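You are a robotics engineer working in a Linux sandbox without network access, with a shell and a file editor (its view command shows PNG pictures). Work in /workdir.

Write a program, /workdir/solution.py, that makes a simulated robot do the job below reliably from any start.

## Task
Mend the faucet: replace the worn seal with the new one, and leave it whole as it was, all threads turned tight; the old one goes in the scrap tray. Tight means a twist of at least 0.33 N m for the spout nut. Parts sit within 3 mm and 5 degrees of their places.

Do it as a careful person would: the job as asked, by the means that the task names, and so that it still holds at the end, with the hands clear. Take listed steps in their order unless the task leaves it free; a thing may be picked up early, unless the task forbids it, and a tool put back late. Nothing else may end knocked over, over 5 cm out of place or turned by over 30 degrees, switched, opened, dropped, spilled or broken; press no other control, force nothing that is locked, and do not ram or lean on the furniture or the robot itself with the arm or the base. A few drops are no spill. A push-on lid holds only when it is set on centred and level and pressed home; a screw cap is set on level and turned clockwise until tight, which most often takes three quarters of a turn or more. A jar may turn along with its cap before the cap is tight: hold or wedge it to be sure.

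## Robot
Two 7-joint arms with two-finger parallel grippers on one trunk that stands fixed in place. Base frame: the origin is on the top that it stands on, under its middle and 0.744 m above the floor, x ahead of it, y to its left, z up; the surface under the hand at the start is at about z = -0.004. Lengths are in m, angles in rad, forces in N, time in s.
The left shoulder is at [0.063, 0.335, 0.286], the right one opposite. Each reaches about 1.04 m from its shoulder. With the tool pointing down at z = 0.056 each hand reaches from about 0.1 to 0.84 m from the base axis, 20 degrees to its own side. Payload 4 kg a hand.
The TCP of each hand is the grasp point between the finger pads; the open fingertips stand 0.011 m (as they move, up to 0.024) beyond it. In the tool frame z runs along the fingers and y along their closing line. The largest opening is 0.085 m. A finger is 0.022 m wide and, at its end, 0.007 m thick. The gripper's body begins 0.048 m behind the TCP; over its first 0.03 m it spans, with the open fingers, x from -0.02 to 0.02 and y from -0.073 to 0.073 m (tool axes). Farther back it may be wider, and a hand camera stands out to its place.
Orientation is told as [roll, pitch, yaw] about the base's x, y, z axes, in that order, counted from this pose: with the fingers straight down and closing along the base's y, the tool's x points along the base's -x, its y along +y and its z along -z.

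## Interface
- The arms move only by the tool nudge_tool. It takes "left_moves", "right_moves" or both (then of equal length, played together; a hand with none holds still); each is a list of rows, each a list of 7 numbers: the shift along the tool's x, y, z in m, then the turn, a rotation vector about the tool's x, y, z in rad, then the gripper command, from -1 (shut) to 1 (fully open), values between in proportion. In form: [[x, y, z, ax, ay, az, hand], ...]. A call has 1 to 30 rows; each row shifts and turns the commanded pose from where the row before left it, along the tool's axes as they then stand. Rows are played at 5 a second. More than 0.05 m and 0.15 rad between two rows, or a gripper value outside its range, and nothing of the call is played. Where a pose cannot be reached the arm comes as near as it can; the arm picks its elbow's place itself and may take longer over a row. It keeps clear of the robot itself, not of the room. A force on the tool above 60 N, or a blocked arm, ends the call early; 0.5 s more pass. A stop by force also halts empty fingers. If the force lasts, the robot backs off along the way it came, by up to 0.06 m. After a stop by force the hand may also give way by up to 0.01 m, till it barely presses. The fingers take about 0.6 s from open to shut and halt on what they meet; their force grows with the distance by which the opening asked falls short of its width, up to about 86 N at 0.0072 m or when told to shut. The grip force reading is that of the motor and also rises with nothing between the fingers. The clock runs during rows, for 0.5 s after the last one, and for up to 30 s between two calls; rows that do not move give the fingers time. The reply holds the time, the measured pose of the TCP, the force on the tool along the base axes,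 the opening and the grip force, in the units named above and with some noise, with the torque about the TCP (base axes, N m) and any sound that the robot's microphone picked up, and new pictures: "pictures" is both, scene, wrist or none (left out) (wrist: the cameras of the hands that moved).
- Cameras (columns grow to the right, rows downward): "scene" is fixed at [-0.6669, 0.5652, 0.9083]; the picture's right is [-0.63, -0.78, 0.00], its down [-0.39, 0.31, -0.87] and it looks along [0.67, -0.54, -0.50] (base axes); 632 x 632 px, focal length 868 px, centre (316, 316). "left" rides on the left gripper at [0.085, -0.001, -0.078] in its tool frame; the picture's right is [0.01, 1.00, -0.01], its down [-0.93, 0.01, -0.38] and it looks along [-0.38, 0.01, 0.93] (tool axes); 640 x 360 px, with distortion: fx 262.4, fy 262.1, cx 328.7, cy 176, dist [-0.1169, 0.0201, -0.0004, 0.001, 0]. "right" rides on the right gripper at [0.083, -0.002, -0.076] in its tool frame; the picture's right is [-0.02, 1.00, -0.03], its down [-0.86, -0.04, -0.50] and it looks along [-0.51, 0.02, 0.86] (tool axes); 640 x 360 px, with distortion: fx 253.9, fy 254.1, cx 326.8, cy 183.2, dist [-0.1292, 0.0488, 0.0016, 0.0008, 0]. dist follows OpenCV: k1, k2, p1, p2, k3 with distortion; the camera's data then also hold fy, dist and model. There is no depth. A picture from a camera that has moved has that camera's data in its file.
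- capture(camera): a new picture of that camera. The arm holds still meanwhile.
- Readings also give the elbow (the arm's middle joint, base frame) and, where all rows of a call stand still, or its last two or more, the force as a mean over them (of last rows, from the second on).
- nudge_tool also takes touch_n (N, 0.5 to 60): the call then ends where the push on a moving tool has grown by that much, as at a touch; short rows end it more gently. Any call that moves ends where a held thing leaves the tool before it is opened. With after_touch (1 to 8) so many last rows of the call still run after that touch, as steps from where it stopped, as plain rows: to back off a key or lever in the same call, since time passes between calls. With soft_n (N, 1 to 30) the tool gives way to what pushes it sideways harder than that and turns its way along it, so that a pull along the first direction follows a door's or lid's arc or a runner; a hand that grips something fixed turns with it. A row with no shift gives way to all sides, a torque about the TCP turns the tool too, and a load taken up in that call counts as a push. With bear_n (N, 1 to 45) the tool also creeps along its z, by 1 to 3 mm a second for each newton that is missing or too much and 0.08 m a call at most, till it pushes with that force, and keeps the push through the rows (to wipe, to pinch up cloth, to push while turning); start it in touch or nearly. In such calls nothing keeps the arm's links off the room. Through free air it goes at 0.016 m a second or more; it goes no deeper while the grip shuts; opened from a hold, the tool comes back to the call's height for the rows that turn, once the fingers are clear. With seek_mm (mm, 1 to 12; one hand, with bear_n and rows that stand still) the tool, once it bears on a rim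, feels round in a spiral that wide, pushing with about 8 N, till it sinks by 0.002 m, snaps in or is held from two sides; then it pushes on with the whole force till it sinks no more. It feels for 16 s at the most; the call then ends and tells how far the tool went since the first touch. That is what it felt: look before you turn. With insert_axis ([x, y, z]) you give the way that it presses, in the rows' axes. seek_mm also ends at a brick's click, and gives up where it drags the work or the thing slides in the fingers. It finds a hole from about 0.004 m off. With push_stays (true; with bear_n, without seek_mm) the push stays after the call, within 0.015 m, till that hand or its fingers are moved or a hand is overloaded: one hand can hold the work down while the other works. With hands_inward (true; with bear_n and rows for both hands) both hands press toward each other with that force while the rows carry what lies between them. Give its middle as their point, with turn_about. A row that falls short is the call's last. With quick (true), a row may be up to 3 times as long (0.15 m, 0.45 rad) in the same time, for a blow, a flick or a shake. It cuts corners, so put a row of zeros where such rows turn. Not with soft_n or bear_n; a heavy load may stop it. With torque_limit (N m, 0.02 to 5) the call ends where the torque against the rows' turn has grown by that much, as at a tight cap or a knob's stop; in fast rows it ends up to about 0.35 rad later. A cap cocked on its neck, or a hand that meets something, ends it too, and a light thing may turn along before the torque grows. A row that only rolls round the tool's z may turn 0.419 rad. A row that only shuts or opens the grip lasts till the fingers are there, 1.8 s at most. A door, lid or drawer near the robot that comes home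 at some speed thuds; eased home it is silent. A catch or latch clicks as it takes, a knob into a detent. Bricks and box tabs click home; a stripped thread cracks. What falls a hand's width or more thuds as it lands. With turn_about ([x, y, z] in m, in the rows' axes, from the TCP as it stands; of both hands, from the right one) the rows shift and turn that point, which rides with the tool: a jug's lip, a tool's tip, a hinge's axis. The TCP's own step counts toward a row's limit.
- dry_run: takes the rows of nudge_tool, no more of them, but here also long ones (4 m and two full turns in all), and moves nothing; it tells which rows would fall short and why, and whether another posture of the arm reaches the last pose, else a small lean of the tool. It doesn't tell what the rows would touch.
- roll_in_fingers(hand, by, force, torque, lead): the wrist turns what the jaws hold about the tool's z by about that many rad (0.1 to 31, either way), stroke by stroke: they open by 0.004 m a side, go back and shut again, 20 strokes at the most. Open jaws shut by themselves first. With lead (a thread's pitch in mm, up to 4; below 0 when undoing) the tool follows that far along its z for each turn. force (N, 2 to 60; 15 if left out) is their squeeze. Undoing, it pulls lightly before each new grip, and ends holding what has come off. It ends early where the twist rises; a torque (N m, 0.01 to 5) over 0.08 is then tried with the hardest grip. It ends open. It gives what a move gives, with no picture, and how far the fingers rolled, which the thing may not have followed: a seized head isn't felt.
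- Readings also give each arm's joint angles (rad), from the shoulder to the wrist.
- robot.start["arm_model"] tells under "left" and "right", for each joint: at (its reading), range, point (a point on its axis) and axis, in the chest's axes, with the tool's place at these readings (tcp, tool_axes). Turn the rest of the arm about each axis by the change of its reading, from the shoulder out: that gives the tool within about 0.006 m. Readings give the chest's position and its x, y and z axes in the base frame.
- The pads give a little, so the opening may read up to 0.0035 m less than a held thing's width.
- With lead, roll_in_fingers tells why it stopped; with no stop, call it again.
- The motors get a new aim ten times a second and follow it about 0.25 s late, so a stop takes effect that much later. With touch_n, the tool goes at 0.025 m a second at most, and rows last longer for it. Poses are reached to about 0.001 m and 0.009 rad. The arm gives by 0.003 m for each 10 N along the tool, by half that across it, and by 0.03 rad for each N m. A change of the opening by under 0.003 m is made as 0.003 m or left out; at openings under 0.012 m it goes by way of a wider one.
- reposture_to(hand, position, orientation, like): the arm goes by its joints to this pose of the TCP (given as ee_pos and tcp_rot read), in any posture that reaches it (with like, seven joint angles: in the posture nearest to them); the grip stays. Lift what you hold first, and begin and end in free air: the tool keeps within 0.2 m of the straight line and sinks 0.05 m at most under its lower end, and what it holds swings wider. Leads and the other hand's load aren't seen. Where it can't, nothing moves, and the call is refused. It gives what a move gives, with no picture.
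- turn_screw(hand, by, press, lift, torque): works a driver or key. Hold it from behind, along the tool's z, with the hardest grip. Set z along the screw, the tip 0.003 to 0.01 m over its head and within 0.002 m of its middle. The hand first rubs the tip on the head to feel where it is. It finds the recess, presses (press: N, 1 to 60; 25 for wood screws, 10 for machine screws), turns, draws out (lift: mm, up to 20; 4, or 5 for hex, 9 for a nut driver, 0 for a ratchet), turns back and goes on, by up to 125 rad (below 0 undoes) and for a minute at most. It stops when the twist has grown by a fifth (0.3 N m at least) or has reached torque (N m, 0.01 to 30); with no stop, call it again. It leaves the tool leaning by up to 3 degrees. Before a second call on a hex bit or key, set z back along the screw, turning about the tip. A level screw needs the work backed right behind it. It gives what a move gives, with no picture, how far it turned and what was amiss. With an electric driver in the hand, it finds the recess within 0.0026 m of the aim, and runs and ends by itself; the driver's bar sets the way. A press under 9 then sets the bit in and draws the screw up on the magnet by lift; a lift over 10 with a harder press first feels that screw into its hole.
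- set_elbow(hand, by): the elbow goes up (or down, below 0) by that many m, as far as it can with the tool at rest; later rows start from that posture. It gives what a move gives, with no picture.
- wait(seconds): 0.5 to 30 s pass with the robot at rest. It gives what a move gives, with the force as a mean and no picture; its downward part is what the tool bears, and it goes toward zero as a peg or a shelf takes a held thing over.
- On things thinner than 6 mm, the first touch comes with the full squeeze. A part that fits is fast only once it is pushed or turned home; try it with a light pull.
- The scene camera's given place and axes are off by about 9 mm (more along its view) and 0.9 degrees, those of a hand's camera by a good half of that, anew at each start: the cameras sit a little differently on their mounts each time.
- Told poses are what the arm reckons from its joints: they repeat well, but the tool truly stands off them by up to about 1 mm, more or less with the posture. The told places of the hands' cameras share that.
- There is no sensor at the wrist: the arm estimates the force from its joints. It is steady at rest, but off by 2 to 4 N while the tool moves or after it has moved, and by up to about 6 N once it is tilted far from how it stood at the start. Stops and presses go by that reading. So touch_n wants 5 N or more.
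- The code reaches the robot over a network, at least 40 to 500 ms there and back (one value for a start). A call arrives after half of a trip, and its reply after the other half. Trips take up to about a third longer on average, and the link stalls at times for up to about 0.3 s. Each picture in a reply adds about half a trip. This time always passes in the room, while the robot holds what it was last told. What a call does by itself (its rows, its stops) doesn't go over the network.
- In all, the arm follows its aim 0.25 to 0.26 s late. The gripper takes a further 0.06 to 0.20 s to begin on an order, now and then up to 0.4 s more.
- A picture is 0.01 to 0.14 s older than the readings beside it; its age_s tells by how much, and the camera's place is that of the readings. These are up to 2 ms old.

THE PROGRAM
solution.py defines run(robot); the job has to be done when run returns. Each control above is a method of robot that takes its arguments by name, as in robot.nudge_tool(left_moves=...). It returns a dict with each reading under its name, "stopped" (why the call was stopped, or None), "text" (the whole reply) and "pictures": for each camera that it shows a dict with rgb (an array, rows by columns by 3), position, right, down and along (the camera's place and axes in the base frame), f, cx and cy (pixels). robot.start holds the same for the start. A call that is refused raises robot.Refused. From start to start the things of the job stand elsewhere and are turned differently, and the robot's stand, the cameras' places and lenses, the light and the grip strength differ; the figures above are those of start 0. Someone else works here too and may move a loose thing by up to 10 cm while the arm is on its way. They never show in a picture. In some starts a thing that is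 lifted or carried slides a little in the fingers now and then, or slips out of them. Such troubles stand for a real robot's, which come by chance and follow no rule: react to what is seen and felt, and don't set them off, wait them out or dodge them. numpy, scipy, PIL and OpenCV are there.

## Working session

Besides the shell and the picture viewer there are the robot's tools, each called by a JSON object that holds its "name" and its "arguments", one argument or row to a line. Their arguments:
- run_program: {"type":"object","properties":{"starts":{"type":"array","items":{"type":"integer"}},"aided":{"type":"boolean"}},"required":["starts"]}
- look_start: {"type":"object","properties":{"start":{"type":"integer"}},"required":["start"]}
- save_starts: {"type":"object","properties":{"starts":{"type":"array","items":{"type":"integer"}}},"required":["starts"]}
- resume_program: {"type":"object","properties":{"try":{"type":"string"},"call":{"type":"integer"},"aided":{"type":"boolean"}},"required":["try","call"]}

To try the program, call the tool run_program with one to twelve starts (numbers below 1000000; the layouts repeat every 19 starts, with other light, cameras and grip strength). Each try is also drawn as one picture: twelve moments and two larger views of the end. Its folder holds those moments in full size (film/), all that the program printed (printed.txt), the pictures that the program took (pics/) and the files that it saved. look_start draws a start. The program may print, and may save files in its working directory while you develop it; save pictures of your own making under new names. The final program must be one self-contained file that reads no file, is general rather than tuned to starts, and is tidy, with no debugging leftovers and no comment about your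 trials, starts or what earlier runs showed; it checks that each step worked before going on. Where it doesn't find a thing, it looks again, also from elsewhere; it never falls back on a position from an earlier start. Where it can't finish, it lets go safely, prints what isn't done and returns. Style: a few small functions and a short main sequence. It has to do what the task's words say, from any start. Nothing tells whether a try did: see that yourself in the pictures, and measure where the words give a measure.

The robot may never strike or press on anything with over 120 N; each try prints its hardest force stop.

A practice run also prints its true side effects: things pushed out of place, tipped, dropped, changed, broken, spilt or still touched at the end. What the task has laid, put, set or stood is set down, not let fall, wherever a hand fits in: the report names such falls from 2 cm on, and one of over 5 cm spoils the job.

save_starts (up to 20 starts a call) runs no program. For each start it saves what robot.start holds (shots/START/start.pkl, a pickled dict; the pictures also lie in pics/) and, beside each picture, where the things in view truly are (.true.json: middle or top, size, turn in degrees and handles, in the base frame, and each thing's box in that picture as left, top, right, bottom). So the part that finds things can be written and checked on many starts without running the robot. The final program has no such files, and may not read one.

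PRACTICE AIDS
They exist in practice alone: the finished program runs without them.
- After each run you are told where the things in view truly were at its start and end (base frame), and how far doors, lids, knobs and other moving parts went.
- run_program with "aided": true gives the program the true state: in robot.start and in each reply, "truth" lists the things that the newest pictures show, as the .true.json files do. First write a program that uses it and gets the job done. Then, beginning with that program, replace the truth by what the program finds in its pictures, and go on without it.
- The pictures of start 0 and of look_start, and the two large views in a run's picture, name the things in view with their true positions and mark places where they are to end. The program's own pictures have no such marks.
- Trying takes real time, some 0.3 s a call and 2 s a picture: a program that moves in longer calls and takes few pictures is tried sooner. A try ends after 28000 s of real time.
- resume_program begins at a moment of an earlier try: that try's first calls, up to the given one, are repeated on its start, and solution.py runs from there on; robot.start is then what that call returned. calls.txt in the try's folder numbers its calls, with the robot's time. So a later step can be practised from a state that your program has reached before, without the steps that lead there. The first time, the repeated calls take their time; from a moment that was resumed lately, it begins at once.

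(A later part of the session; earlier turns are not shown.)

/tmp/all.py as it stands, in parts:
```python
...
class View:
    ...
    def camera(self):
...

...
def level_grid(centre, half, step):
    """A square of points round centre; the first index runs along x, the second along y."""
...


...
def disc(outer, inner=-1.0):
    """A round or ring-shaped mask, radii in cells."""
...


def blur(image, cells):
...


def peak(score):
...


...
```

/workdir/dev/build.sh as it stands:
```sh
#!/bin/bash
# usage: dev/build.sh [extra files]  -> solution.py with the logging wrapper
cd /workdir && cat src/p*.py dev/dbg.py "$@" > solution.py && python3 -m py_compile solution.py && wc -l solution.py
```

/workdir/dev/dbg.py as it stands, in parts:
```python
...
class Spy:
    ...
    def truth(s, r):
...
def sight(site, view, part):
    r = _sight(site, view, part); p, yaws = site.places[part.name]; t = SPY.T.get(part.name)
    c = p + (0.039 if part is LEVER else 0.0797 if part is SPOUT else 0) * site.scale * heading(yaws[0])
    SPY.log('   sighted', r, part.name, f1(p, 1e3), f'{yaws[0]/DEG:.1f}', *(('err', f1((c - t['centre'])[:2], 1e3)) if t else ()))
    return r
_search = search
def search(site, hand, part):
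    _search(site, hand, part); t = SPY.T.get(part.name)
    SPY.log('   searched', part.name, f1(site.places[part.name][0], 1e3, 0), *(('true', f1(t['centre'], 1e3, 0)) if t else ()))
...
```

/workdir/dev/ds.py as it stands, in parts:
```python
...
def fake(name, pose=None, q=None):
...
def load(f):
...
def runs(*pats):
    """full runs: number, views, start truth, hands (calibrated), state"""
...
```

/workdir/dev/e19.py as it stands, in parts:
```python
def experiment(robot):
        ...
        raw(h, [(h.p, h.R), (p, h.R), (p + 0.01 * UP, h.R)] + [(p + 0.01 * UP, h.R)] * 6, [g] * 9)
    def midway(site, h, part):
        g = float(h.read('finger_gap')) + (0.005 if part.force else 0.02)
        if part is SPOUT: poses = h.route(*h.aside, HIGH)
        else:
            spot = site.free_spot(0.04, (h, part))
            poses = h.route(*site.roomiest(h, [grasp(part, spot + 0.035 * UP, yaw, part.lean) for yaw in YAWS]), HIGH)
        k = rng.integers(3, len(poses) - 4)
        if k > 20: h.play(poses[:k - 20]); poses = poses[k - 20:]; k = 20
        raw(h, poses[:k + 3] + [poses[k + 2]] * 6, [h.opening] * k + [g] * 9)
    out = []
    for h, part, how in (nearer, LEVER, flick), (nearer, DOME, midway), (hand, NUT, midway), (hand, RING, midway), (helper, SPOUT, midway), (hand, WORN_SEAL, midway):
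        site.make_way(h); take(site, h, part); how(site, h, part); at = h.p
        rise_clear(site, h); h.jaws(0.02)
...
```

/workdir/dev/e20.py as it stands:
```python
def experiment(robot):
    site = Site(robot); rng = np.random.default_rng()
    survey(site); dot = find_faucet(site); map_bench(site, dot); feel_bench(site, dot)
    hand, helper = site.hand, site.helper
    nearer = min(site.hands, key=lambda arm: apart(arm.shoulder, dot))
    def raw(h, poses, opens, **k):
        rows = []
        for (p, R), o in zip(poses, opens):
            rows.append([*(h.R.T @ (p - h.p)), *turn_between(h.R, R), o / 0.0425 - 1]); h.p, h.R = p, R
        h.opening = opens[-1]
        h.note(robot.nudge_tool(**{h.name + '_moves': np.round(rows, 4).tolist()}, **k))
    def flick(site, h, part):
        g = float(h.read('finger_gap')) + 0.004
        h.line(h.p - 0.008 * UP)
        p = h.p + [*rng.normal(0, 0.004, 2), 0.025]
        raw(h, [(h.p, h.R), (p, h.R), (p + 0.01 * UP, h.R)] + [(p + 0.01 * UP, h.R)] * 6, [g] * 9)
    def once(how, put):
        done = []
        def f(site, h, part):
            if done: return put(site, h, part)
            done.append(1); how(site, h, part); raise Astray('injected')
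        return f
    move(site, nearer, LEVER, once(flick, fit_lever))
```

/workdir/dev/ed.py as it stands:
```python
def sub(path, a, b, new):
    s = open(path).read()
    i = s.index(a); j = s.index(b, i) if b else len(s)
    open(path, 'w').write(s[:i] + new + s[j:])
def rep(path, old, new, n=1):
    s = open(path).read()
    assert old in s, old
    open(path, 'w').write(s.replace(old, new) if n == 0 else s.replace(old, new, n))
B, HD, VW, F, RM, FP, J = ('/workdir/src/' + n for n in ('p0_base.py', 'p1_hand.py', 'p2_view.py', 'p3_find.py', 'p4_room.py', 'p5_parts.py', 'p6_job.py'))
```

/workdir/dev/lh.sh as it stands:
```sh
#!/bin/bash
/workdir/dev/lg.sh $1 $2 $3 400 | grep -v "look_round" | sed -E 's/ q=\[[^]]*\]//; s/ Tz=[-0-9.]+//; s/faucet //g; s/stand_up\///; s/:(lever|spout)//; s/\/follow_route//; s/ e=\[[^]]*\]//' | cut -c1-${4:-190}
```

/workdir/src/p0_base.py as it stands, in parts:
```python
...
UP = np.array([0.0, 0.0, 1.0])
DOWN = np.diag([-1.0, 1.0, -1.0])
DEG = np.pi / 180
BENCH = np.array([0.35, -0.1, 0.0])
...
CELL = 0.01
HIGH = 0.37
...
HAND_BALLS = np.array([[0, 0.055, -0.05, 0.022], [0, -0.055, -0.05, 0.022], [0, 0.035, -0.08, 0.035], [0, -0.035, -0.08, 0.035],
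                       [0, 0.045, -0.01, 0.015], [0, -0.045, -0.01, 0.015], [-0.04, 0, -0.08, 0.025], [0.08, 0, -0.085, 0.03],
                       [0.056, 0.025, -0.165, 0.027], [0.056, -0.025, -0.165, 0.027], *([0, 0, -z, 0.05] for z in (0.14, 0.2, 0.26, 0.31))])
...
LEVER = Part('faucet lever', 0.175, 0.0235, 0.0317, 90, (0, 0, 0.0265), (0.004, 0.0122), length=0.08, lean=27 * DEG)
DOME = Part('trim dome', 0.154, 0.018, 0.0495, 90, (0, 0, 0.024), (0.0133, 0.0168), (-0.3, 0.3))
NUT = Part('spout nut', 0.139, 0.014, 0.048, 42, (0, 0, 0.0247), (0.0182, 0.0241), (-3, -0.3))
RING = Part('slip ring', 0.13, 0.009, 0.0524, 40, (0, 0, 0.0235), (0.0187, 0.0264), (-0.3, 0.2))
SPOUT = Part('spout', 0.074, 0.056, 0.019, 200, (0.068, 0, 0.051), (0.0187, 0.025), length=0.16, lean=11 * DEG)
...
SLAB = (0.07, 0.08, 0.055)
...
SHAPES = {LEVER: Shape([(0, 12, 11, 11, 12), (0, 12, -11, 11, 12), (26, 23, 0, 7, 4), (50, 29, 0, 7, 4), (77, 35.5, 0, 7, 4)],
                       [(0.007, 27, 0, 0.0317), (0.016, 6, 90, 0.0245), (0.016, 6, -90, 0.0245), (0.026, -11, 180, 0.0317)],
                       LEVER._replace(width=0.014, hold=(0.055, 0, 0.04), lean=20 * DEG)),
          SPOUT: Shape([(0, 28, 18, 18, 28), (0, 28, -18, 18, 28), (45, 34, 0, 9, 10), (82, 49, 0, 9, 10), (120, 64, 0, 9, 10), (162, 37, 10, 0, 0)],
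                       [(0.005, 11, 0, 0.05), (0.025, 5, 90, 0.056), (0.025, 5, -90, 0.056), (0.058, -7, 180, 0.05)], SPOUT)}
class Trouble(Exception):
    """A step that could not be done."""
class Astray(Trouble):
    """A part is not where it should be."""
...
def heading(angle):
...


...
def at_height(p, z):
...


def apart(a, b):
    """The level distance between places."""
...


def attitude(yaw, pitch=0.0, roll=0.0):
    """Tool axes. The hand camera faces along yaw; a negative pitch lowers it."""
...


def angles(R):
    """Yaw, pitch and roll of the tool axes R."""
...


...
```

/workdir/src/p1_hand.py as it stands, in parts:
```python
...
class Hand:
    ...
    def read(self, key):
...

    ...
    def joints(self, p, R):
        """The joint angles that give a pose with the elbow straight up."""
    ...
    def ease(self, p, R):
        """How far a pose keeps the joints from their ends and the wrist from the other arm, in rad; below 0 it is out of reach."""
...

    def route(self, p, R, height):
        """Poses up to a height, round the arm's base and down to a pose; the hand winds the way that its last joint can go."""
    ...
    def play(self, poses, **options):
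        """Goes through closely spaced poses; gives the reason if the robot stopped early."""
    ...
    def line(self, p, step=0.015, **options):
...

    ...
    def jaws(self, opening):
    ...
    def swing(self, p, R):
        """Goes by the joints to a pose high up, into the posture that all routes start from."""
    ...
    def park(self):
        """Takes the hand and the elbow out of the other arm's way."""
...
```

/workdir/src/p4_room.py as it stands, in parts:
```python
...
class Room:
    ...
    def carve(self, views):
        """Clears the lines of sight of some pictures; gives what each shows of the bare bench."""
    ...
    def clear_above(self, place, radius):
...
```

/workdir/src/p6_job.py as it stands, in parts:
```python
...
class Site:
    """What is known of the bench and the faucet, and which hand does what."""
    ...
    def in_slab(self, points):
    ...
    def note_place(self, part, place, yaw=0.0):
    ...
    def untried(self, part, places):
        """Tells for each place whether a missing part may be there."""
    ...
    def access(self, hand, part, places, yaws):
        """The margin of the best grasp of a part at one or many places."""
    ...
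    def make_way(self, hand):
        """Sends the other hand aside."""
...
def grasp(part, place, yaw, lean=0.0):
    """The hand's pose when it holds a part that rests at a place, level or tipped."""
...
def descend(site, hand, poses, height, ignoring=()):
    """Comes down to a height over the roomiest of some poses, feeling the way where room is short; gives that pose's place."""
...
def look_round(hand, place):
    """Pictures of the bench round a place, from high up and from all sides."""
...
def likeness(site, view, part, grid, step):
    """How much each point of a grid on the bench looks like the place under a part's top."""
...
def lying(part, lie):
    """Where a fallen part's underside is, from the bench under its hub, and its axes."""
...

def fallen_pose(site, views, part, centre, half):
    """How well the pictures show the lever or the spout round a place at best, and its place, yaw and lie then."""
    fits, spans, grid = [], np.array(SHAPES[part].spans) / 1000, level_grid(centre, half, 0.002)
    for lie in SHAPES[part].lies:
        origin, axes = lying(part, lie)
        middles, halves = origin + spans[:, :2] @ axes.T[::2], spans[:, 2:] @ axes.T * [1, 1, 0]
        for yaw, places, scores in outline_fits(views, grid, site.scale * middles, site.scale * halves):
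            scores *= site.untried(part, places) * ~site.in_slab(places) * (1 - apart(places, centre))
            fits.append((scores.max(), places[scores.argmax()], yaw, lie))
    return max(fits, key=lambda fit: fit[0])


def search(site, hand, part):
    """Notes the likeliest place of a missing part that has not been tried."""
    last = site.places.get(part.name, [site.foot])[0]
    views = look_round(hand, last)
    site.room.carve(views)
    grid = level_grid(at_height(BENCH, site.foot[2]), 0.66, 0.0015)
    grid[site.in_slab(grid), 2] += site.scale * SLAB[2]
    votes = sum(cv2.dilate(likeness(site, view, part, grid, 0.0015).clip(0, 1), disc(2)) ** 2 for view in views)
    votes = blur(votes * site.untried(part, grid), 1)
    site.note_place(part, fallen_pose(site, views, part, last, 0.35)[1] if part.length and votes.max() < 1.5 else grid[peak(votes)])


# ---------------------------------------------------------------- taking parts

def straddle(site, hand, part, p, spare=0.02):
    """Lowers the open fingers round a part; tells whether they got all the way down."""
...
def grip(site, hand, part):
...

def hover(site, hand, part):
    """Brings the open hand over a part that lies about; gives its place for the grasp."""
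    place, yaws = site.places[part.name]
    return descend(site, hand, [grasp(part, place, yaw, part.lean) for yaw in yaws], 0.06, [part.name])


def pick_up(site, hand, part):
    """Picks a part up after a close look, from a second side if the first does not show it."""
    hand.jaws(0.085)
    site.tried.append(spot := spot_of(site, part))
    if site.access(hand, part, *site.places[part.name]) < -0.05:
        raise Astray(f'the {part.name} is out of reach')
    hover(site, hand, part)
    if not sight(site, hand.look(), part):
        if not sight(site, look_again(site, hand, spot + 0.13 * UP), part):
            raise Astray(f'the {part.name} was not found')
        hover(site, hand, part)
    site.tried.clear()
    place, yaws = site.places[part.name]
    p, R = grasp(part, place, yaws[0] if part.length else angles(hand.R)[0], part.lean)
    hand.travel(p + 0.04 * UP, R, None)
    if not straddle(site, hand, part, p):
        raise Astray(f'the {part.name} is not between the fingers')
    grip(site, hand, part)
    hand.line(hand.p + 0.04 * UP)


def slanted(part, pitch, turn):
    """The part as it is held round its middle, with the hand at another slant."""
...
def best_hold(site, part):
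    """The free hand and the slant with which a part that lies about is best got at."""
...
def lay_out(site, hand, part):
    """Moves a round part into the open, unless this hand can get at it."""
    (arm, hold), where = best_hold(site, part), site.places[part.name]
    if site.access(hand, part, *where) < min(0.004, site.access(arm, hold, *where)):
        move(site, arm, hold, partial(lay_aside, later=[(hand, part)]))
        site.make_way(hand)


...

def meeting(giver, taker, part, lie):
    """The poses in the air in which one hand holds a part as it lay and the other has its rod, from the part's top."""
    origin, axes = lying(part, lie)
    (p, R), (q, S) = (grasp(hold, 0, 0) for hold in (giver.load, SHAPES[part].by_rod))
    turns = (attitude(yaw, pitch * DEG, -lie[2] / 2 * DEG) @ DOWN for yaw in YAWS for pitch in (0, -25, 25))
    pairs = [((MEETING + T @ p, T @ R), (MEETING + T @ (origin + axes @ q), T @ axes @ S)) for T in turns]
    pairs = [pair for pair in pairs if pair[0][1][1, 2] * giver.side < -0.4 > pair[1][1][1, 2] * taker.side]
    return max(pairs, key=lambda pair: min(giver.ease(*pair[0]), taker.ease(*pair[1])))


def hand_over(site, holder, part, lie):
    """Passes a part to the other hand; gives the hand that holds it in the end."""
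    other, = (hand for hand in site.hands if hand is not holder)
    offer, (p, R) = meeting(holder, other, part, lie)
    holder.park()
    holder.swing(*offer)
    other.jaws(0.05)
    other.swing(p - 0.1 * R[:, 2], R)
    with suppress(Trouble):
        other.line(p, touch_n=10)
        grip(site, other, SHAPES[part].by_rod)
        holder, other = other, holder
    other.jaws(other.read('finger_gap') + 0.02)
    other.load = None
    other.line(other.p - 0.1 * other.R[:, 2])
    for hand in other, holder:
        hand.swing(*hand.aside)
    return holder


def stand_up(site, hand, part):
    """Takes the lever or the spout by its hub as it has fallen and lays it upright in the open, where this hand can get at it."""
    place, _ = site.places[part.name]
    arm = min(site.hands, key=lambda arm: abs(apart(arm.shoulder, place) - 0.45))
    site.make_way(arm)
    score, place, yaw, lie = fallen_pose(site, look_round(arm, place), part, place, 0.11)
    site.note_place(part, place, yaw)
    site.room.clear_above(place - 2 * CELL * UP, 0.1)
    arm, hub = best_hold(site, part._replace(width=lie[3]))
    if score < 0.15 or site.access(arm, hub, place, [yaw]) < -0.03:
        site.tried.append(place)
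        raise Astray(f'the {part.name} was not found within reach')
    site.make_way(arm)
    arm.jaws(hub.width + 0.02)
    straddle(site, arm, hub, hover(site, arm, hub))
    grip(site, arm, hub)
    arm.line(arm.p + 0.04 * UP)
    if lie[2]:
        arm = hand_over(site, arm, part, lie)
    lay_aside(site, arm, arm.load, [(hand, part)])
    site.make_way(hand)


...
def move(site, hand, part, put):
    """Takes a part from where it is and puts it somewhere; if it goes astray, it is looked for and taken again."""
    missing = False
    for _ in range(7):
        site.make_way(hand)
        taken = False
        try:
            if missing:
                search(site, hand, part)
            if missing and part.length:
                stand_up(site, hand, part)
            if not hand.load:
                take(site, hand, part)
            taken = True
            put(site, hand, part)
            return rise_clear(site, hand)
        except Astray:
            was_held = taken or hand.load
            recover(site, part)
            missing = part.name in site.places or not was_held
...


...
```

```bash
cd /workdir && python3 - <<'E'
exec(open('/workdir/dev/ed.py').read())
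rep(B, "[0, 0.045, -0.01, 0.015], [0, -0.045, -0.01, 0.015]", "[0, 0.04, -0.005, 0.014], [0, -0.04, -0.005, 0.014]")
rep(B, "LEVER._replace(width=0.014,", "LEVER._replace(width=0.0165,")
sub(J, "def fallen_pose(", "    for lie in SHAPES", '''def fallen_pose(site, views, part, centre, reach):
    """How well the pictures show the lever or the spout within reach of a place, and its place, yaw and lie."""
    fits, spans, grid = [], np.array(SHAPES[part].spans) / 1000, level_grid(centre, 0.1 + 0.6 * reach, 0.002)
''')
rep(J, "(1 - apart(places, centre))", "(1 - (apart(places, centre) / reach) ** 2)")
sub(J, "    votes = sum(cv2.dilate(likeness(", "\n\n# ---------------------------------------------------------------- taking", '''    votes = np.array([cv2.dilate(likeness(site, view, part, grid, 0.0015).clip(0, 1), disc(2)) ** 2 for view in views])
    votes = blur((votes.sum(0) - 0.8 * votes.max(0)) * site.untried(part, grid), 1)
    site.note_place(part, fallen_pose(site, views, part, last, 0.5)[1] if part.length and votes.max() < 0.3 else grid[peak(votes)])
''')
sub(J, "def hover(", "def pick_up(", '''def hover(site, hand, part):
    """Brings the open hand over a part that lies about; gives its place for the grasp."""
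    place, yaws = site.places[part.name]
    if site.access(hand, part, place, yaws) > -0.04:
        with suppress(Trouble):
            return descend(site, hand, [grasp(part, place, yaw, part.lean) for yaw in yaws], 0.06, [part.name])
    raise Astray(f'the {part.name} is out of reach')


''')
rep(J, """    if site.access(hand, part, *site.places[part.name]) < -0.05:
        raise Astray(f'the {part.name} is out of reach')
""", "")
sub(J, "    score, place, yaw, lie = fallen_pose(site, look_round", "    arm.line(arm.p + 0.04 * UP)\n    if lie", '''    score, place, yaw, lie = fallen_pose(site, look_round(arm, place), part, place, 0.04)
    site.tried.append(place)
    if score < 0.12:
        raise Astray(f'the {part.name} was not found')
    site.note_place(part, place, yaw)
    site.room.clear_above(place - 2 * CELL * UP, 0.07)
    arm, hub = best_hold(site, part._replace(width=lie[3]))
    site.make_way(arm)
    arm.jaws(hub.width + 0.02)
    p = hover(site, arm, hub)
    for spare in 0.02, 0.01, 0.003:
        if straddle(site, arm, hub, p, spare):
            break
    grip(site, arm, hub._replace(hold=tuple(hub.hold + (p - arm.p) @ arm.R)))
    site.tried.clear()
''')
E
cat > dev/t21.py <<'E'
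# offline check of the search for fallen parts
exec(open('/workdir/dev/ds.py').read())
def mk(Hs,st):
    site=Site.__new__(Site); site.hands=[Hs['right'],Hs['left']]; site.foot=st['foot']; site.scale=st['scale']; site.facing=st['yaws']['faucet lever']; site.tried=[]; site.places={}; return site
for pat,tag,parts in ('037','search',[(LEVER,0)]),('036','look_round',[(LEVER,0),(SPOUT,4)]):
 for n,V,T,Hs,st in runs(pat):
  for part,k in parts:
    W=[v for v in V if v.tag.startswith(tag)][4*k:4*k+4]
    if len(W)<4: continue
    t=W[-1].truth[part.name]; c=np.array(t['centre'])
    if not -0.02<c[2]<0.07: continue
    site=mk(Hs,st)
    grid = level_grid(at_height(BENCH, site.foot[2]), 0.66, 0.0015); grid[site.in_slab(grid), 2] += site.scale * SLAB[2]
    votes = np.array([cv2.dilate(likeness(site, view, part, grid, 0.0015).clip(0, 1), disc(2)) ** 2 for view in W])
    votes = blur((votes.sum(0) - 0.8 * votes.max(0)) * site.untried(part, grid), 1)
    place=fallen_pose(site,W,part,at_height(np.mean([v.camera()[0] for v in W],0),site.foot[2]) if k else site.foot,0.5)[1] if votes.max()<0.3 else grid[peak(votes)]
    W2=[v for v in V if v.tag.startswith('stand_up')][:4] if n!=145 else []
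    score,place,yaw,lie=fallen_pose(site,W2 or W,part,place,0.04)
    o,M=lying(part,lie); e=place + attitude(yaw) @ DOWN @ (o + M @ ((0.034, 0, 0.0205) if part is LEVER else (0.0735, 0, 0.0395))) * site.scale-c
    print(pat,n,part.name[-5:],t['tilt'],'votes %.2f %.0fmm'%(votes.max(),apart(grid[peak(votes)],c)*1e3),'| %.2f'%score,lie[2],round(yaw/DEG),np.round(e*1e3),flush=True)
E
python3 dev/t21.py
```

```text
037 135 lever 169 votes 0.16 329mm | 0.27 180 84 [ 1. -4. -0.]
037 136 lever 27 votes 2.68 27mm | 0.25 180 120 [-0.  3.  1.]
037 137 lever 169 votes 0.18 194mm | 0.57 180 56 [-0. -3.  0.]
037 142 lever 169 votes 0.19 167mm | 0.52 180 168 [-1. -2.  1.]
037 145 lever 27 votes 0.43 262mm | 0.06 90 292 [-177. -226.    2.]
037 151 lever 169 votes 0.19 294mm | 0.44 180 84 [-1. -0.  0.]
036 133 lever 5 votes 2.79 34mm | 0.24 180 12 [ 2. -1. -7.]
036 134 lever 169 votes 0.20 247mm | 0.17 0 216 [-110.  122.   -2.]
036 135 lever 90 votes 0.18 274mm | 0.32 -90 256 [ 0. -2. -2.]
036 136 lever 90 votes 0.20 356mm | 0.40 90 212 [ 8.  1. -0.]
036 137 lever 90 votes 0.18 153mm | 0.67 -90 76 [ 2. -3. -1.]
036 137 spout 173 votes 0.50 72mm | 0.27 180 224 [ 5.  6. -2.]
036 139 lever 142 votes 0.20 320mm | 0.19 180 244 [-86.  57. -34.]
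036 139 spout 12 votes 0.95 69mm | 0.17 0 256 [-3. -4. -3.]
036 141 spout 90 votes 0.12 287mm | 0.58 -90 216 [-1.  2. -1.]
036 142 lever 88 votes 0.19 155mm | 0.30 90 196 [ -0.  -7. -12.]
036 142 spout 10 votes 0.57 69mm | 0.29 0 132 [-1.  2. -1.]
036 145 lever 169 votes 0.33 136mm | 0.08 90 292 [ -53. -162.    1.]
036 147 lever 90 votes 0.20 388mm | 0.42 90 264 [ 3.  2. -1.]
036 151 lever 90 votes 0.19 311mm | 0.41 -90 84 [ 0.  1. -1.]
036 151 spout 90 votes 0.07 171mm | 0.52 90 304 [ 1.  2. -1.]
```

```bash
cd /workdir && cat > dev/t23.py <<'E'
exec(open('/workdir/dev/ds.py').read())
S0=pickle.load(open('/workdir/shots/0/start.pkl','rb'))
def fk(name,q):
    m=S0['arm_model'][name]; p=np.array(m['tcp'])
    for k in range(6,-1,-1):
        a=np.array(m['point'][k]); p=a+Rotation.from_rotvec(np.array(m['axis'][k])*(q[k]-m['at'][k])).apply(p-a)
    return p+[0,0,0.2857]
def dev(h,A,B):
    P=np.array([fk(h.name,q) for q in np.linspace(h.joints(*A),h.joints(*B),21)])
    d=cdist(P,np.linspace(A[0],B[0],50)).min(1).max()
    return f"{d:.2f}/{min(A[0][2],B[0][2])-P[:,2].min():.2f}" + ('!' if np.linalg.norm(P[-1]-B[0])>0.04 else '')
if __name__=='__main__':
  H=[fake('left'),fake('right')]
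  for lie in SHAPES[LEVER].lies[1:]:
    for t in 0,180:
      out=[]
      for pitch in -35,-18,0,18,35:
        H[0].load=slanted(LEVER,pitch*DEG,t*DEG); a,(p,R)=meeting(*H,LEVER,lie)
        out.append(dev(H[0],H[0].aside,a)+' '+dev(H[1],H[1].aside,(p-0.1*R[:,2],R)))
      print(lie[2],t,' | '.join(out))
E
python3 dev/t23.py; grep roomiest runs/037_start135/log.txt | tail -1
```

```text
90 0 0.05/0.01 0.04/0.02 | 0.05/0.00 0.05/0.01 | 0.05/0.01 0.07/0.01 | 0.08/0.00 0.05/0.00 | 0.06/0.00 0.07/-0.00
90 180 0.06/0.00 0.05/0.00 | 0.07/0.00 0.05/0.01 | 0.06/-0.00 0.04/0.02 | 0.05/0.01 0.04/0.02 | 0.06/-0.00 0.04/0.03
-90 0 0.06/0.00 0.04/0.03 | 0.05/0.01 0.04/0.01 | 0.05/0.00 0.05/0.01 | 0.05/0.00 0.05/0.02 | 0.06/0.00 0.05/0.02
-90 180 0.06/0.00 0.05/0.01 | 0.05/0.00 0.05/0.00 | 0.06/0.00 0.04/0.01 | 0.08/0.00 0.04/0.03 | 0.06/0.00 0.03/0.02
180 0 0.07/0.02 0.09/0.03 | 0.06/0.03 0.08/0.03 | 0.06/0.03 0.06/0.04 | 0.05/0.02 0.06/0.04 | 0.05/0.02 0.04/0.02
180 180 0.05/0.02 0.04/0.02 | 0.05/0.02 0.06/0.04 | 0.06/0.03 0.06/0.04 | 0.06/0.03 0.08/0.03 | 0.05/0.02 0.08/0.01
   roomiest [411 -82 21] [84 0 0] margin -0.009 ease 0.62
```

```bash
cd /workdir && python3 - <<'E'
__name__='x'
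exec(open('/workdir/dev/t23.py').read())
H=[fake('left'),fake('right')]
H[0].load=slanted(LEVER,0,0); a,b=meeting(*H,LEVER,SHAPES[LEVER].lies[3])
print(a[0],angles(a[1])/DEG,H[0].joints(*a)); print(b[0],angles(b[1])/DEG,H[1].joints(*b))
for n in 135,137,142,151:
    D=pickle.load(open(f'/workdir/runs/037_start{n}/calls.pkl','rb'))
    if n==135: r=D['calls'][-1]['reply']; print(r['right_ee_pos'],r['right_elbow'])
    for c in D['calls']:
        if c['name']=='reposture_to' and abs(c['kw']['position'][1])<0.3: print(n,c['hand'],np.round(c['kw']['like'],2),np.round(c['reply'][c['hand']+'_joint angles'],2))
E
sed -n 1,200p /dev/null
```

```text
[0.48  0.027 0.38 ] [  0. -25. -90.] [-0.015  0.595  0.     1.918 -1.558  1.58  -1.763]
[ 0.534 -0.003  0.405] [ 12.105 -24.51   84.915] [ 0.043  0.696  0.     1.478 -1.43   1.632 -2.099]
[0.3611, -0.4801, 0.4505] [0.062, -0.341, 0.7061]
137 right [ 0.16  0.38  0.    1.45 -0.9   1.38 -2.38] [ 0.18  0.37  0.03  1.46 -0.91  1.38 -2.37]
137 left [ 0.51 -0.21 -0.    1.8  -0.16  0.69  2.26] [ 0.57 -0.22  0.05  1.81 -0.14  0.69  2.24]
137 right [-0.    0.51  0.    2.11 -1.72  1.49  0.62] [-0.03  0.51 -0.04  2.11 -1.71  1.47  0.62]
137 left [-0.24  0.41  0.    1.99 -1.34  1.67  0.43] [-0.27  0.41 -0.03  2.   -1.33  1.66  0.43]
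142 right [-0.    0.51  0.    2.11 -1.72  1.49 -1.65] [-0.02  0.51 -0.02  2.11 -1.71  1.48 -1.65]
142 left [-0.24  0.68  0.    2.09 -1.37  1.73  1.63] [-0.26  0.68 -0.02  2.09 -1.37  1.72  1.62]
151 right [ 0.03  0.36  0.    2.16 -1.75  1.29 -2.6 ] [ 0.01  0.36 -0.02  2.17 -1.75  1.27 -2.59]
151 left [-0.25  0.28  0.    2.22 -1.46  1.55  0.5 ] [-0.23  0.28  0.02  2.22 -1.46  1.56  0.5 ]
```

```bash
cd /workdir && python3 - <<'E'
exec(open('/workdir/dev/ed.py').read())
rep(J, 'def meeting(giver, taker, part, lie):\n    """The poses in the air in which one hand holds a part as it lay and the other has its rod, from the part\'s top."""',
       'def meetings(giver, taker, part, lie):\n    """Pairs of poses in the air, the easiest first: one hand holds a part as it lay, the other has its rod from the part\'s top."""')
rep(J, "    return max(pairs, key=lambda pair: min(giver.ease(*pair[0]), taker.ease(*pair[1])))", "    return sorted(pairs, key=lambda pair: -min(giver.ease(*pair[0]), taker.ease(*pair[1])))[:12]")
sub(J, "    offer, (p, R) = meeting(", "    with suppress(Trouble):\n        other.line", '''    holder.park()
    other.jaws(0.05)
    for offer, (p, R) in meetings(holder, other, part, lie):
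        with suppress(holder.robot.Refused):
            holder.swing(*offer)
            other.swing(p - 0.1 * R[:, 2], R)
            break
    else:
        raise Trouble(f'the {part.name} cannot be turned upright')
''')
rep(J, "def fallen_pose(site, views, part, centre, reach):", "def fallen_pose(site, views, part, centre, reach, upright=False):")
rep(J, "    for lie in SHAPES[part].lies:\n", "    for lie in SHAPES[part].lies[:1 if upright else None]:\n")
sub(J, "def search(", "    site.room.carve(views)", '''def search(site, hand, part):
    """Looks round, from elsewhere each time, and notes the likeliest place of a missing part; tells whether its top was seen."""
    last, round_ = site.places.get(part.name, [site.foot])[0], len(site.tried)
    views = look_round(hand, last + 0.06 * round_ * heading(2.4 * round_))
''')
rep(J, "    site.note_place(part, fallen_pose(site, views, part, last, 0.5)[1] if part.length and votes.max() < 0.3 else grid[peak(votes)])\n",
 "    top_seen = votes.max() > 0.55\n    site.note_place(part, grid[peak(votes)] if top_seen or not part.length else fallen_pose(site, views, part, last, 0.5)[1])\n    return top_seen\n")
rep(J, "round_", "tries", 0)
rep(J, '''can get at it."""
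    place, _ = site.places[part.name]
    arm = min(''', '''can get at it."""
    upright = search(site, hand, part) and part is LEVER
    place, _ = site.places[part.name]
    arm = min(''')
rep(J, "part, place, 0.04)", "part, place, 0.04, upright)")
rep(J, """            if missing:
                search(site, hand, part)
            if missing and part.length:
                stand_up(site, hand, part)
""", """            if missing:
                (stand_up if part.length else search)(site, hand, part)
""")
D='/workdir/dev/dbg.py'
rep(D, "    _search(site, hand, part); t =", "    r = _search(site, hand, part); t =")
rep(D, "if t else ()))\n_fp", "if t else ()))\n    return r\n_fp")
E
grep -n "tries" src/p6_job.py | head; python3 - <<'E'
s=open('/workdir/dev/e20.py').read()
s=s.replace("    move(site, nearer, LEVER, once(flick, fit_lever))\n", '''    def midway(site, h, part):
        g = float(h.read('finger_gap')) + 0.005
        poses = h.route(*h.aside, HIGH)
        k = rng.integers(3, len(poses) - 4)
        if k > 20: h.play(poses[:k - 20]); poses = poses[k - 20:]; k = 20
        raw(h, poses[:k + 3] + [poses[k + 2]] * 6, [h.opening] * k + [g] * 9)
    move(site, nearer, LEVER, once(flick, lay_aside))
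    move(site, nearer, DOME, lay_aside)
    move(site, hand, NUT, lay_aside)
    move(site, hand, RING, lay_aside)
    move(site, helper, SPOUT, once(midway, fit_spout))
''')
open('/workdir/dev/e21.py','w').write(s)
E
dev/build.sh dev/e21.py
```

```text
223:    last, tries = site.places.get(part.name, [site.foot])[0], len(site.tried)
224:    views = look_round(hand, last + 0.06 * tries * heading(2.4 * tries))
1480 solution.py
```

{"name": "run_program", "arguments": {
  "starts": [135,136,137,141,147,151],
  "aided": true
}}

```text
start 135: the program ran to its end; ended at 1391 s after 465 calls; force stops 0; side effects: faucet spout is still touched; picture: runs/038_start135/film.png
truly, at the start (base frame, m): new seal middle [0.514, -0.367, 0.0], turned 151.0 degrees; spout middle [0.325, 0.054, 0.107], turned 70.0 degrees; slip ring middle [0.3, -0.014, 0.127], turned -95.0 degrees; spout nut middle [0.3, -0.014, 0.139], turned -95.0 degrees; trim dome middle [0.3, -0.014, 0.156], turned -95.0 degrees; faucet lever middle [0.333, -0.017, 0.187], turned -95.0 degrees; worn seal middle [0.3, -0.014, 0.064], turned -95.0 degrees; scrap tray top [0.129, -0.191, 0.0], turned -86.0 degrees; leaflet middle [0.52, -0.089, 0.13], turned -93.0 degrees
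truly, at the end (base frame, m): new seal middle [0.514, -0.367, 0.0], turned 151.0 degrees; spout middle [0.522, 0.043, 0.432], turned 36.0 degrees; slip ring middle [0.421, -0.419, 0.0], turned -63.0 degrees; spout nut middle [0.319, 0.301, 0.002], turned -58.0 degrees; trim dome middle [0.421, 0.231, 0.004], turned -35.0 degrees; faucet lever middle [0.096, 0.13, 0.006], turned -139.0 degrees; worn seal middle [0.3, -0.014, 0.064], turned -95.0 degrees; leaflet middle [0.576, -0.105, 0.13], turned -103.0 degrees
[67] astray faucet lever: injected
[74] astray faucet lever: the faucet lever is not in the fingers
fallen 0.27 -90 err [13 -6 -2] 90
fallen 0.39 -90 err [10 -5 -2] 90
[115] astray faucet lever: the faucet lever is not in the fingers
fallen 0.34 -90 err [12 -4 -2] 90
fallen 0.48 -90 err [10 -3 -2] 90
[157] astray faucet lever: the faucet lever is not in the fingers
fallen 0.33 -90 err [11 -2 -2] 90
fallen 0.43 -90 err [11 -2 -2] 90
[200] astray faucet lever: the faucet lever is not in the fingers
fallen 0.39 -90 err [11 -6 -2] 90
fallen 0.48 -90 err [11 -5 -2] 90
[267] astray faucet lever: the faucet lever is not in the fingers
fallen 0.37 180 err [4 -1 -2] 90
fallen 0.47 90 err [2 -3 -2] 90
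[425] astray spout: injected
fallen 0.17 90 err [4 1 -2] 90
fallen 0.67 90 err [4 -3 -2] 90
^^^^^^^^^^^^
  File "solution.py", line 1245, in stand_up
    arm = hand_over(site, arm, part, lie)
  File "solution.py", line 1218, in hand_over
    hand.swing(*hand.aside)
    ~~~~~~~~~~^^^^^^^^^^^^^
  File "solution.py", line 256, in swing
    self.note(self.robot.reposture_to(hand=self.name, position=p.tolist(), orientation=angles(R)[::-1].tolist(), like=self.joints(p, R).tolist()))
              ~~~~~~~~~~~~~~~~~~~~~~~^^^^^^^^^^^^^^^^^^^^^^^^^^^^^^^^^^^^^^^^^^^^^^^^^^^^^^^^^^^^^^^^^^^^^^^^^^^^^^^^^^^^^^^^^^^^^^^^^^^^^^^^^^^^
  File "solution.py", line 1367, in call
    try: r = getattr(s.robot, name)(**kw)
             ~~~~~~~~~~~~~~~~~~~~~~^^^^^^
           ~~~~~~~~~~~~^^
Refused: it found no way there; nothing moved

t=1390.4 lever 332/-44d dome 313 nut 344 ring 441 spout 380/-34d seal 418

start 136: the program ran to its end; ended at 863 s after 302 calls; force stops 0; side effects: none; picture: runs/038_start136/film.png
truly, at the start (base frame, m): new seal middle [0.174, -0.251, -0.002], turned 78.0 degrees; spout middle [0.379, 0.225, 0.103], turned 61.0 degrees; slip ring middle [0.344, 0.163, 0.123], turned -104.0 degrees; spout nut middle [0.344, 0.163, 0.134], turned -104.0 degrees; trim dome middle [0.344, 0.163, 0.151], turned -104.0 degrees; faucet lever middle [0.376, 0.155, 0.182], turned -104.0 degrees; worn seal middle [0.344, 0.163, 0.06], turned -104.0 degrees; scrap tray top [0.32, -0.035, -0.003], turned -11.0 degrees
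truly, at the end (base frame, m): new seal middle [0.174, -0.251, -0.002], turned 78.0 degrees; spout middle [0.38, 0.225, 0.101], turned 60.0 degrees; slip ring middle [0.2, 0.061, -0.003], turned -83.0 degrees; spout nut middle [0.17, 0.15, 0.0], turned -75.0 degrees; faucet lever middle [0.275, -0.173, 0.003], turned -110.0 degrees; worn seal middle [0.344, 0.163, 0.06], turned -104.0 degrees; scrap tray top [0.32, -0.035, -0.003], turned -11.0 degrees; leaflet middle [0.597, -0.002, 0.13], turned -107.0 degrees; scrap tray middle [0.32, -0.035, 0.006], turned -11.0 degrees; tall mug middle [0.636, 0.438, 0.063], turned 11.0 degrees; white diamond tile middle [0.465, 0.555, -0.001], turned -120.0 degrees; yellow triangle tile middle [0.338, 0.569, -0.001], turned 71.0 degrees; white diamond tile middle [0.543, 0.531, -0.001], turned -63.0 degrees
[70] astray faucet lever: injected
[77] astray faucet lever: the faucet lever is not in the fingers
fallen 0.39 180 err [-1 -7 0] 169
fallen 0.46 180 err [-2 -7 0] 169
[236] astray spout: injected
fallen 0.22 90 err [6 2 -0] 90
fallen 0.58 90 err [1 -2 -0] 90
t=862.7 lever 387/-6d dome 300 nut 220 ring 217 spout 2/-1d seal 452

start 137: the program ran to its end; ended at 734 s after 296 calls; force stops 0; side effects: spice oregano tipped; spice oregano was pushed out of place; picture: runs/038_start137/film.png
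truly, at the start (base frame, m): new seal middle [0.005, -0.085, -0.003], turned 62.0 degrees; spout middle [0.294, -0.101, 0.097], turned 65.0 degrees; slip ring middle [0.266, -0.163, 0.117], turned -100.0 degrees; spout nut middle [0.266, -0.163, 0.128], turned -100.0 degrees; trim dome middle [0.266, -0.163, 0.144], turned -100.0 degrees; faucet lever middle [0.297, -0.168, 0.174], turned -100.0 degrees; worn seal middle [0.266, -0.163, 0.057], turned -100.0 degrees; scrap tray top [0.264, -0.306, -0.004], turned 88.0 degrees; leaflet middle [0.521, -0.244, 0.118], turned -105.0 degrees; jar of oregano middle [0.579, 0.088, 0.04], turned 76.0 degrees; scrap tray middle [0.264, -0.306, 0.004], turned 88.0 degrees
truly, at the end (base frame, m): new seal middle [0.005, -0.085, -0.003], turned 62.0 degrees; spout middle [0.294, -0.1, 0.096], turned 66.0 degrees; slip ring middle [0.19, 0.17, -0.004], turned -64.0 degrees; spout nut middle [0.49, 0.161, -0.002], turned 149.0 degrees; trim dome middle [0.379, -0.53, 0.0], turned -79.0 degrees; faucet lever middle [0.424, 0.022, 0.002], turned 137.0 degrees; worn seal middle [0.266, -0.163, 0.057], turned -99.0 degrees; scrap tray top [0.264, -0.306, -0.004], turned 88.0 degrees; leaflet middle [0.525, -0.246, 0.118], turned -106.0 degrees; scrap tray middle [0.264, -0.306, 0.004], turned 88.0 degrees; yellow triangle tile middle [0.278, 0.156, -0.002], turned 118.0 degrees
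[67] astray faucet lever: injected
[74] astray faucet lever: the faucet lever is not in the fingers
fallen 0.44 0 err [-1 -2 -1] 27
[229] astray spout: injected
fallen 0.51 90 err [3 -3 -0] 90
fallen 0.63 90 err [2 -2 -0] 90
t=733.9 lever 286/57d dome 410 nut 415 ring 362 spout 1/1d seal 279

start 141: the program ran to its end; ended at 802 s after 303 calls; force stops 0; side effects: none; picture: runs/038_start141/film.png
truly, at the start (base frame, m): new seal middle [0.285, -0.299, -0.003], turned -140.0 degrees; spout middle [0.343, 0.127, 0.103], turned 89.0 degrees; slip ring middle [0.341, 0.056, 0.125], turned -76.0 degrees; spout nut middle [0.341, 0.055, 0.136], turned 128.0 degrees; trim dome middle [0.341, 0.055, 0.153], turned -76.0 degrees; faucet lever middle [0.373, 0.062, 0.184], turned -76.0 degrees; worn seal middle [0.341, 0.055, 0.061], turned -76.0 degrees; scrap tray top [0.474, -0.117, -0.004], turned -82.0 degrees; leaflet middle [0.635, -0.023, 0.12], turned -78.0 degrees
truly, at the end (base frame, m): new seal middle [0.285, -0.299, -0.003], turned -140.0 degrees; spout middle [0.343, 0.127, 0.102], turned 89.0 degrees; slip ring middle [0.431, -0.26, -0.003], turned -135.0 degrees; spout nut middle [0.15, 0.08, -0.001], turned 35.0 degrees; trim dome middle [0.189, -0.021, 0.001], turned 64.0 degrees; faucet lever middle [0.321, -0.154, 0.003], turned 150.0 degrees; worn seal middle [0.341, 0.055, 0.061], turned -76.0 degrees; scrap tray top [0.474, -0.117, -0.004], turned -82.0 degrees; scrap tray middle [0.474, -0.117, 0.005], turned -82.0 degrees; leaflet middle [0.639, -0.023, 0.12], turned -79.0 degrees; yellow triangle tile middle [0.22, 0.394, -0.001], turned 157.0 degrees; white diamond tile middle [0.367, 0.475, -0.002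], turned -116.0 degrees
[69] astray faucet lever: injected
[76] astray faucet lever: the faucet lever is not in the fingers
fallen 0.47 0 err [1 3 -1] 27
[236] astray spout: injected
fallen 0.51 -90 err [1 3 -1] 90
fallen 0.53 -90 err [0 3 -1] 90
t=802.1 lever 287/46d dome 228 nut 236 ring 353 spout 1/0d seal 364

start 147: the program ran to its end; ended at 901 s after 330 calls; force stops 0; side effects: spice oregano tipped; spice oregano was pushed out of place; picture: runs/038_start147/film.png
truly, at the start (base frame, m): new seal middle [0.34, -0.105, 0.002], turned 166.0 degrees; spout middle [0.311, 0.21, 0.111], turned 70.0 degrees; slip ring middle [0.285, 0.14, 0.132], turned -95.0 degrees; spout nut middle [0.285, 0.14, 0.144], turned -95.0 degrees; trim dome middle [0.285, 0.14, 0.162], turned -95.0 degrees; faucet lever middle [0.318, 0.137, 0.193], turned -95.0 degrees; worn seal middle [0.285, 0.14, 0.067], turned -95.0 degrees; scrap tray top [0.12, 0.103, 0.001], turned -17.0 degrees; leaflet middle [0.535, -0.113, 0.122], turned -91.0 degrees; jar of oregano middle [0.482, 0.174, 0.045], turned 133.0 degrees
truly, at the end (base frame, m): new seal middle [0.34, -0.105, 0.002], turned 166.0 degrees; spout middle [0.311, 0.21, 0.109], turned 70.0 degrees; slip ring middle [0.369, -0.2, 0.002], turned 27.0 degrees; spout nut middle [0.371, -0.011, 0.004], turned -104.0 degrees; trim dome middle [0.465, 0.279, 0.006], turned 179.0 degrees; faucet lever middle [0.19, -0.056, 0.008], turned 130.0 degrees; worn seal middle [0.285, 0.139, 0.067], turned -95.0 degrees; scrap tray top [0.12, 0.103, 0.001], turned -17.0 degrees; jar of oregano middle [0.5, 0.242, 0.018], turned -49.0 degrees; scrap tray middle [0.12, 0.103, 0.009], turned -17.0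 degrees; book orchard letters middle [0.623, 0.293, 0.107], turned 144.0 degrees; yellow triangle tile middle [0.265, 0.504, 0.003], turned 126.0 degrees; white diamond tile middle [0.428, 0.548, 0.003], turned -82.0 degrees
[68] astray faucet lever: injected
[75] astray faucet lever: the faucet lever is not in the fingers
fallen 0.20 0 err [-325 60 -2] 169
fallen 0.10 -90 err [-340 60 0] 169
[99] astray faucet lever: the faucet lever was not found
fallen 0.27 180 err [5 0 0] 169
fallen 0.46 180 err [2 1 0] 169
[263] astray spout: injected
fallen 0.37 90 err [1 1 -1] 90
fallen 0.48 90 err [2 2 -1] 90
t=901.0 lever 296/45d dome 276 nut 223 ring 374 spout 2/0d seal 259

start 151: the program ran to its end; ended at 633 s after 228 calls; force stops 0; side effects: faucet lever was dropped, not set down; picture: runs/038_start151/film.png
truly, at the start (base frame, m): new seal middle [0.187, 0.139, -0.003], turned -95.0 degrees; spout middle [0.309, 0.07, 0.097], turned 60.0 degrees; slip ring middle [0.275, 0.01, 0.119], turned -105.0 degrees; spout nut middle [0.275, 0.01, 0.13], turned -142.0 degrees; trim dome middle [0.275, 0.01, 0.145], turned -105.0 degrees; faucet lever middle [0.305, 0.002, 0.175], turned -105.0 degrees; worn seal middle [0.274, 0.009, 0.057], turned -105.0 degrees; scrap tray top [0.226, -0.131, -0.004], turned 74.0 degrees; leaflet middle [0.447, -0.148, 0.118], turned -102.0 degrees; scrap tray middle [0.226, -0.131, 0.005], turned 74.0 degrees; yellow triangle tile middle [0.311, 0.32, -0.002], turned 112.0 degrees
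truly, at the end (base frame, m): new seal middle [0.187, 0.139, -0.003], turned -95.0 degrees; spout middle [0.309, 0.07, 0.097], turned 60.0 degrees; slip ring middle [0.275, 0.01, 0.119], turned -105.0 degrees; spout nut middle [0.275, 0.01, 0.13], turned -142.0 degrees; trim dome middle [0.275, 0.01, 0.145], turned -105.0 degrees; faucet lever middle [0.327, 0.008, 0.004], turned 120.0 degrees; worn seal middle [0.274, 0.009, 0.057], turned -105.0 degrees; scrap tray top [0.226, -0.131, -0.004], turned 74.0 degrees; leaflet middle [0.627, -0.139, 0.118], turned -82.0 degrees; scrap tray middle [0.226, -0.131, 0.005], turned 74.0 degrees; chickpea jar middle [0.683, 0.195, 0.068], turned -158.0 degrees
[69] astray faucet lever: injected
[76] astray faucet lever: the faucet lever is not in the fingers
fallen 0.20 0 err [15 -237 -3] 90
fallen 0.21 0 err [15 -241 -3] 90
[107] astray faucet lever: the faucet lever is not in the fingers
fallen 0.28 0 err [55 -247 -3] 90
fallen 0.20 180 err [55 -246 -1] 90
[136] astray faucet lever: the faucet lever is not in the fingers
fallen 0.30 180 err [97 -256 -1] 90
fallen 0.19 0 err [95 -252 -3] 90
[168] astray faucet lever: the faucet lever is not in the fingers
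fallen 0.19 0 err [139 -258 -3] 90
fallen 0.19 90 err [142 -253 -1] 90
[196] astray faucet lever: the faucet lever is not in the fingers
fallen 0.19 0 err [182 -258 -3] 90
fallen 0.22 90 err [185 -257 -1] 90
[226] astray faucet lever: the faucet lever is not in the fingers
Traceback (most recent call last):
  File "solution.py", line 1431, in run
    try: (globals().get('experiment') or _run)(SPY)
         ~~~~~~~~~~~~~~~~~~~~~~~~~~~~~~~~~~~~~^^^^^
  File "solution.py", line 1476, in experiment
    move(site, nearer, LEVER, once(flick, lay_aside))
    ~~~~^^^^^^^^^^^^^^^^^^^^^^^^^^^^^^^^^^^^^^^^^^^^^
  File "solution.py", line 1285, in move
    raise Trouble(f'the {part.name} has gone astray')
<run_path>.Trouble: the faucet lever has gone astray

t=633.4 lever 173/45d dome 0 nut 0 ring 0 spout 0/0d seal 168
```

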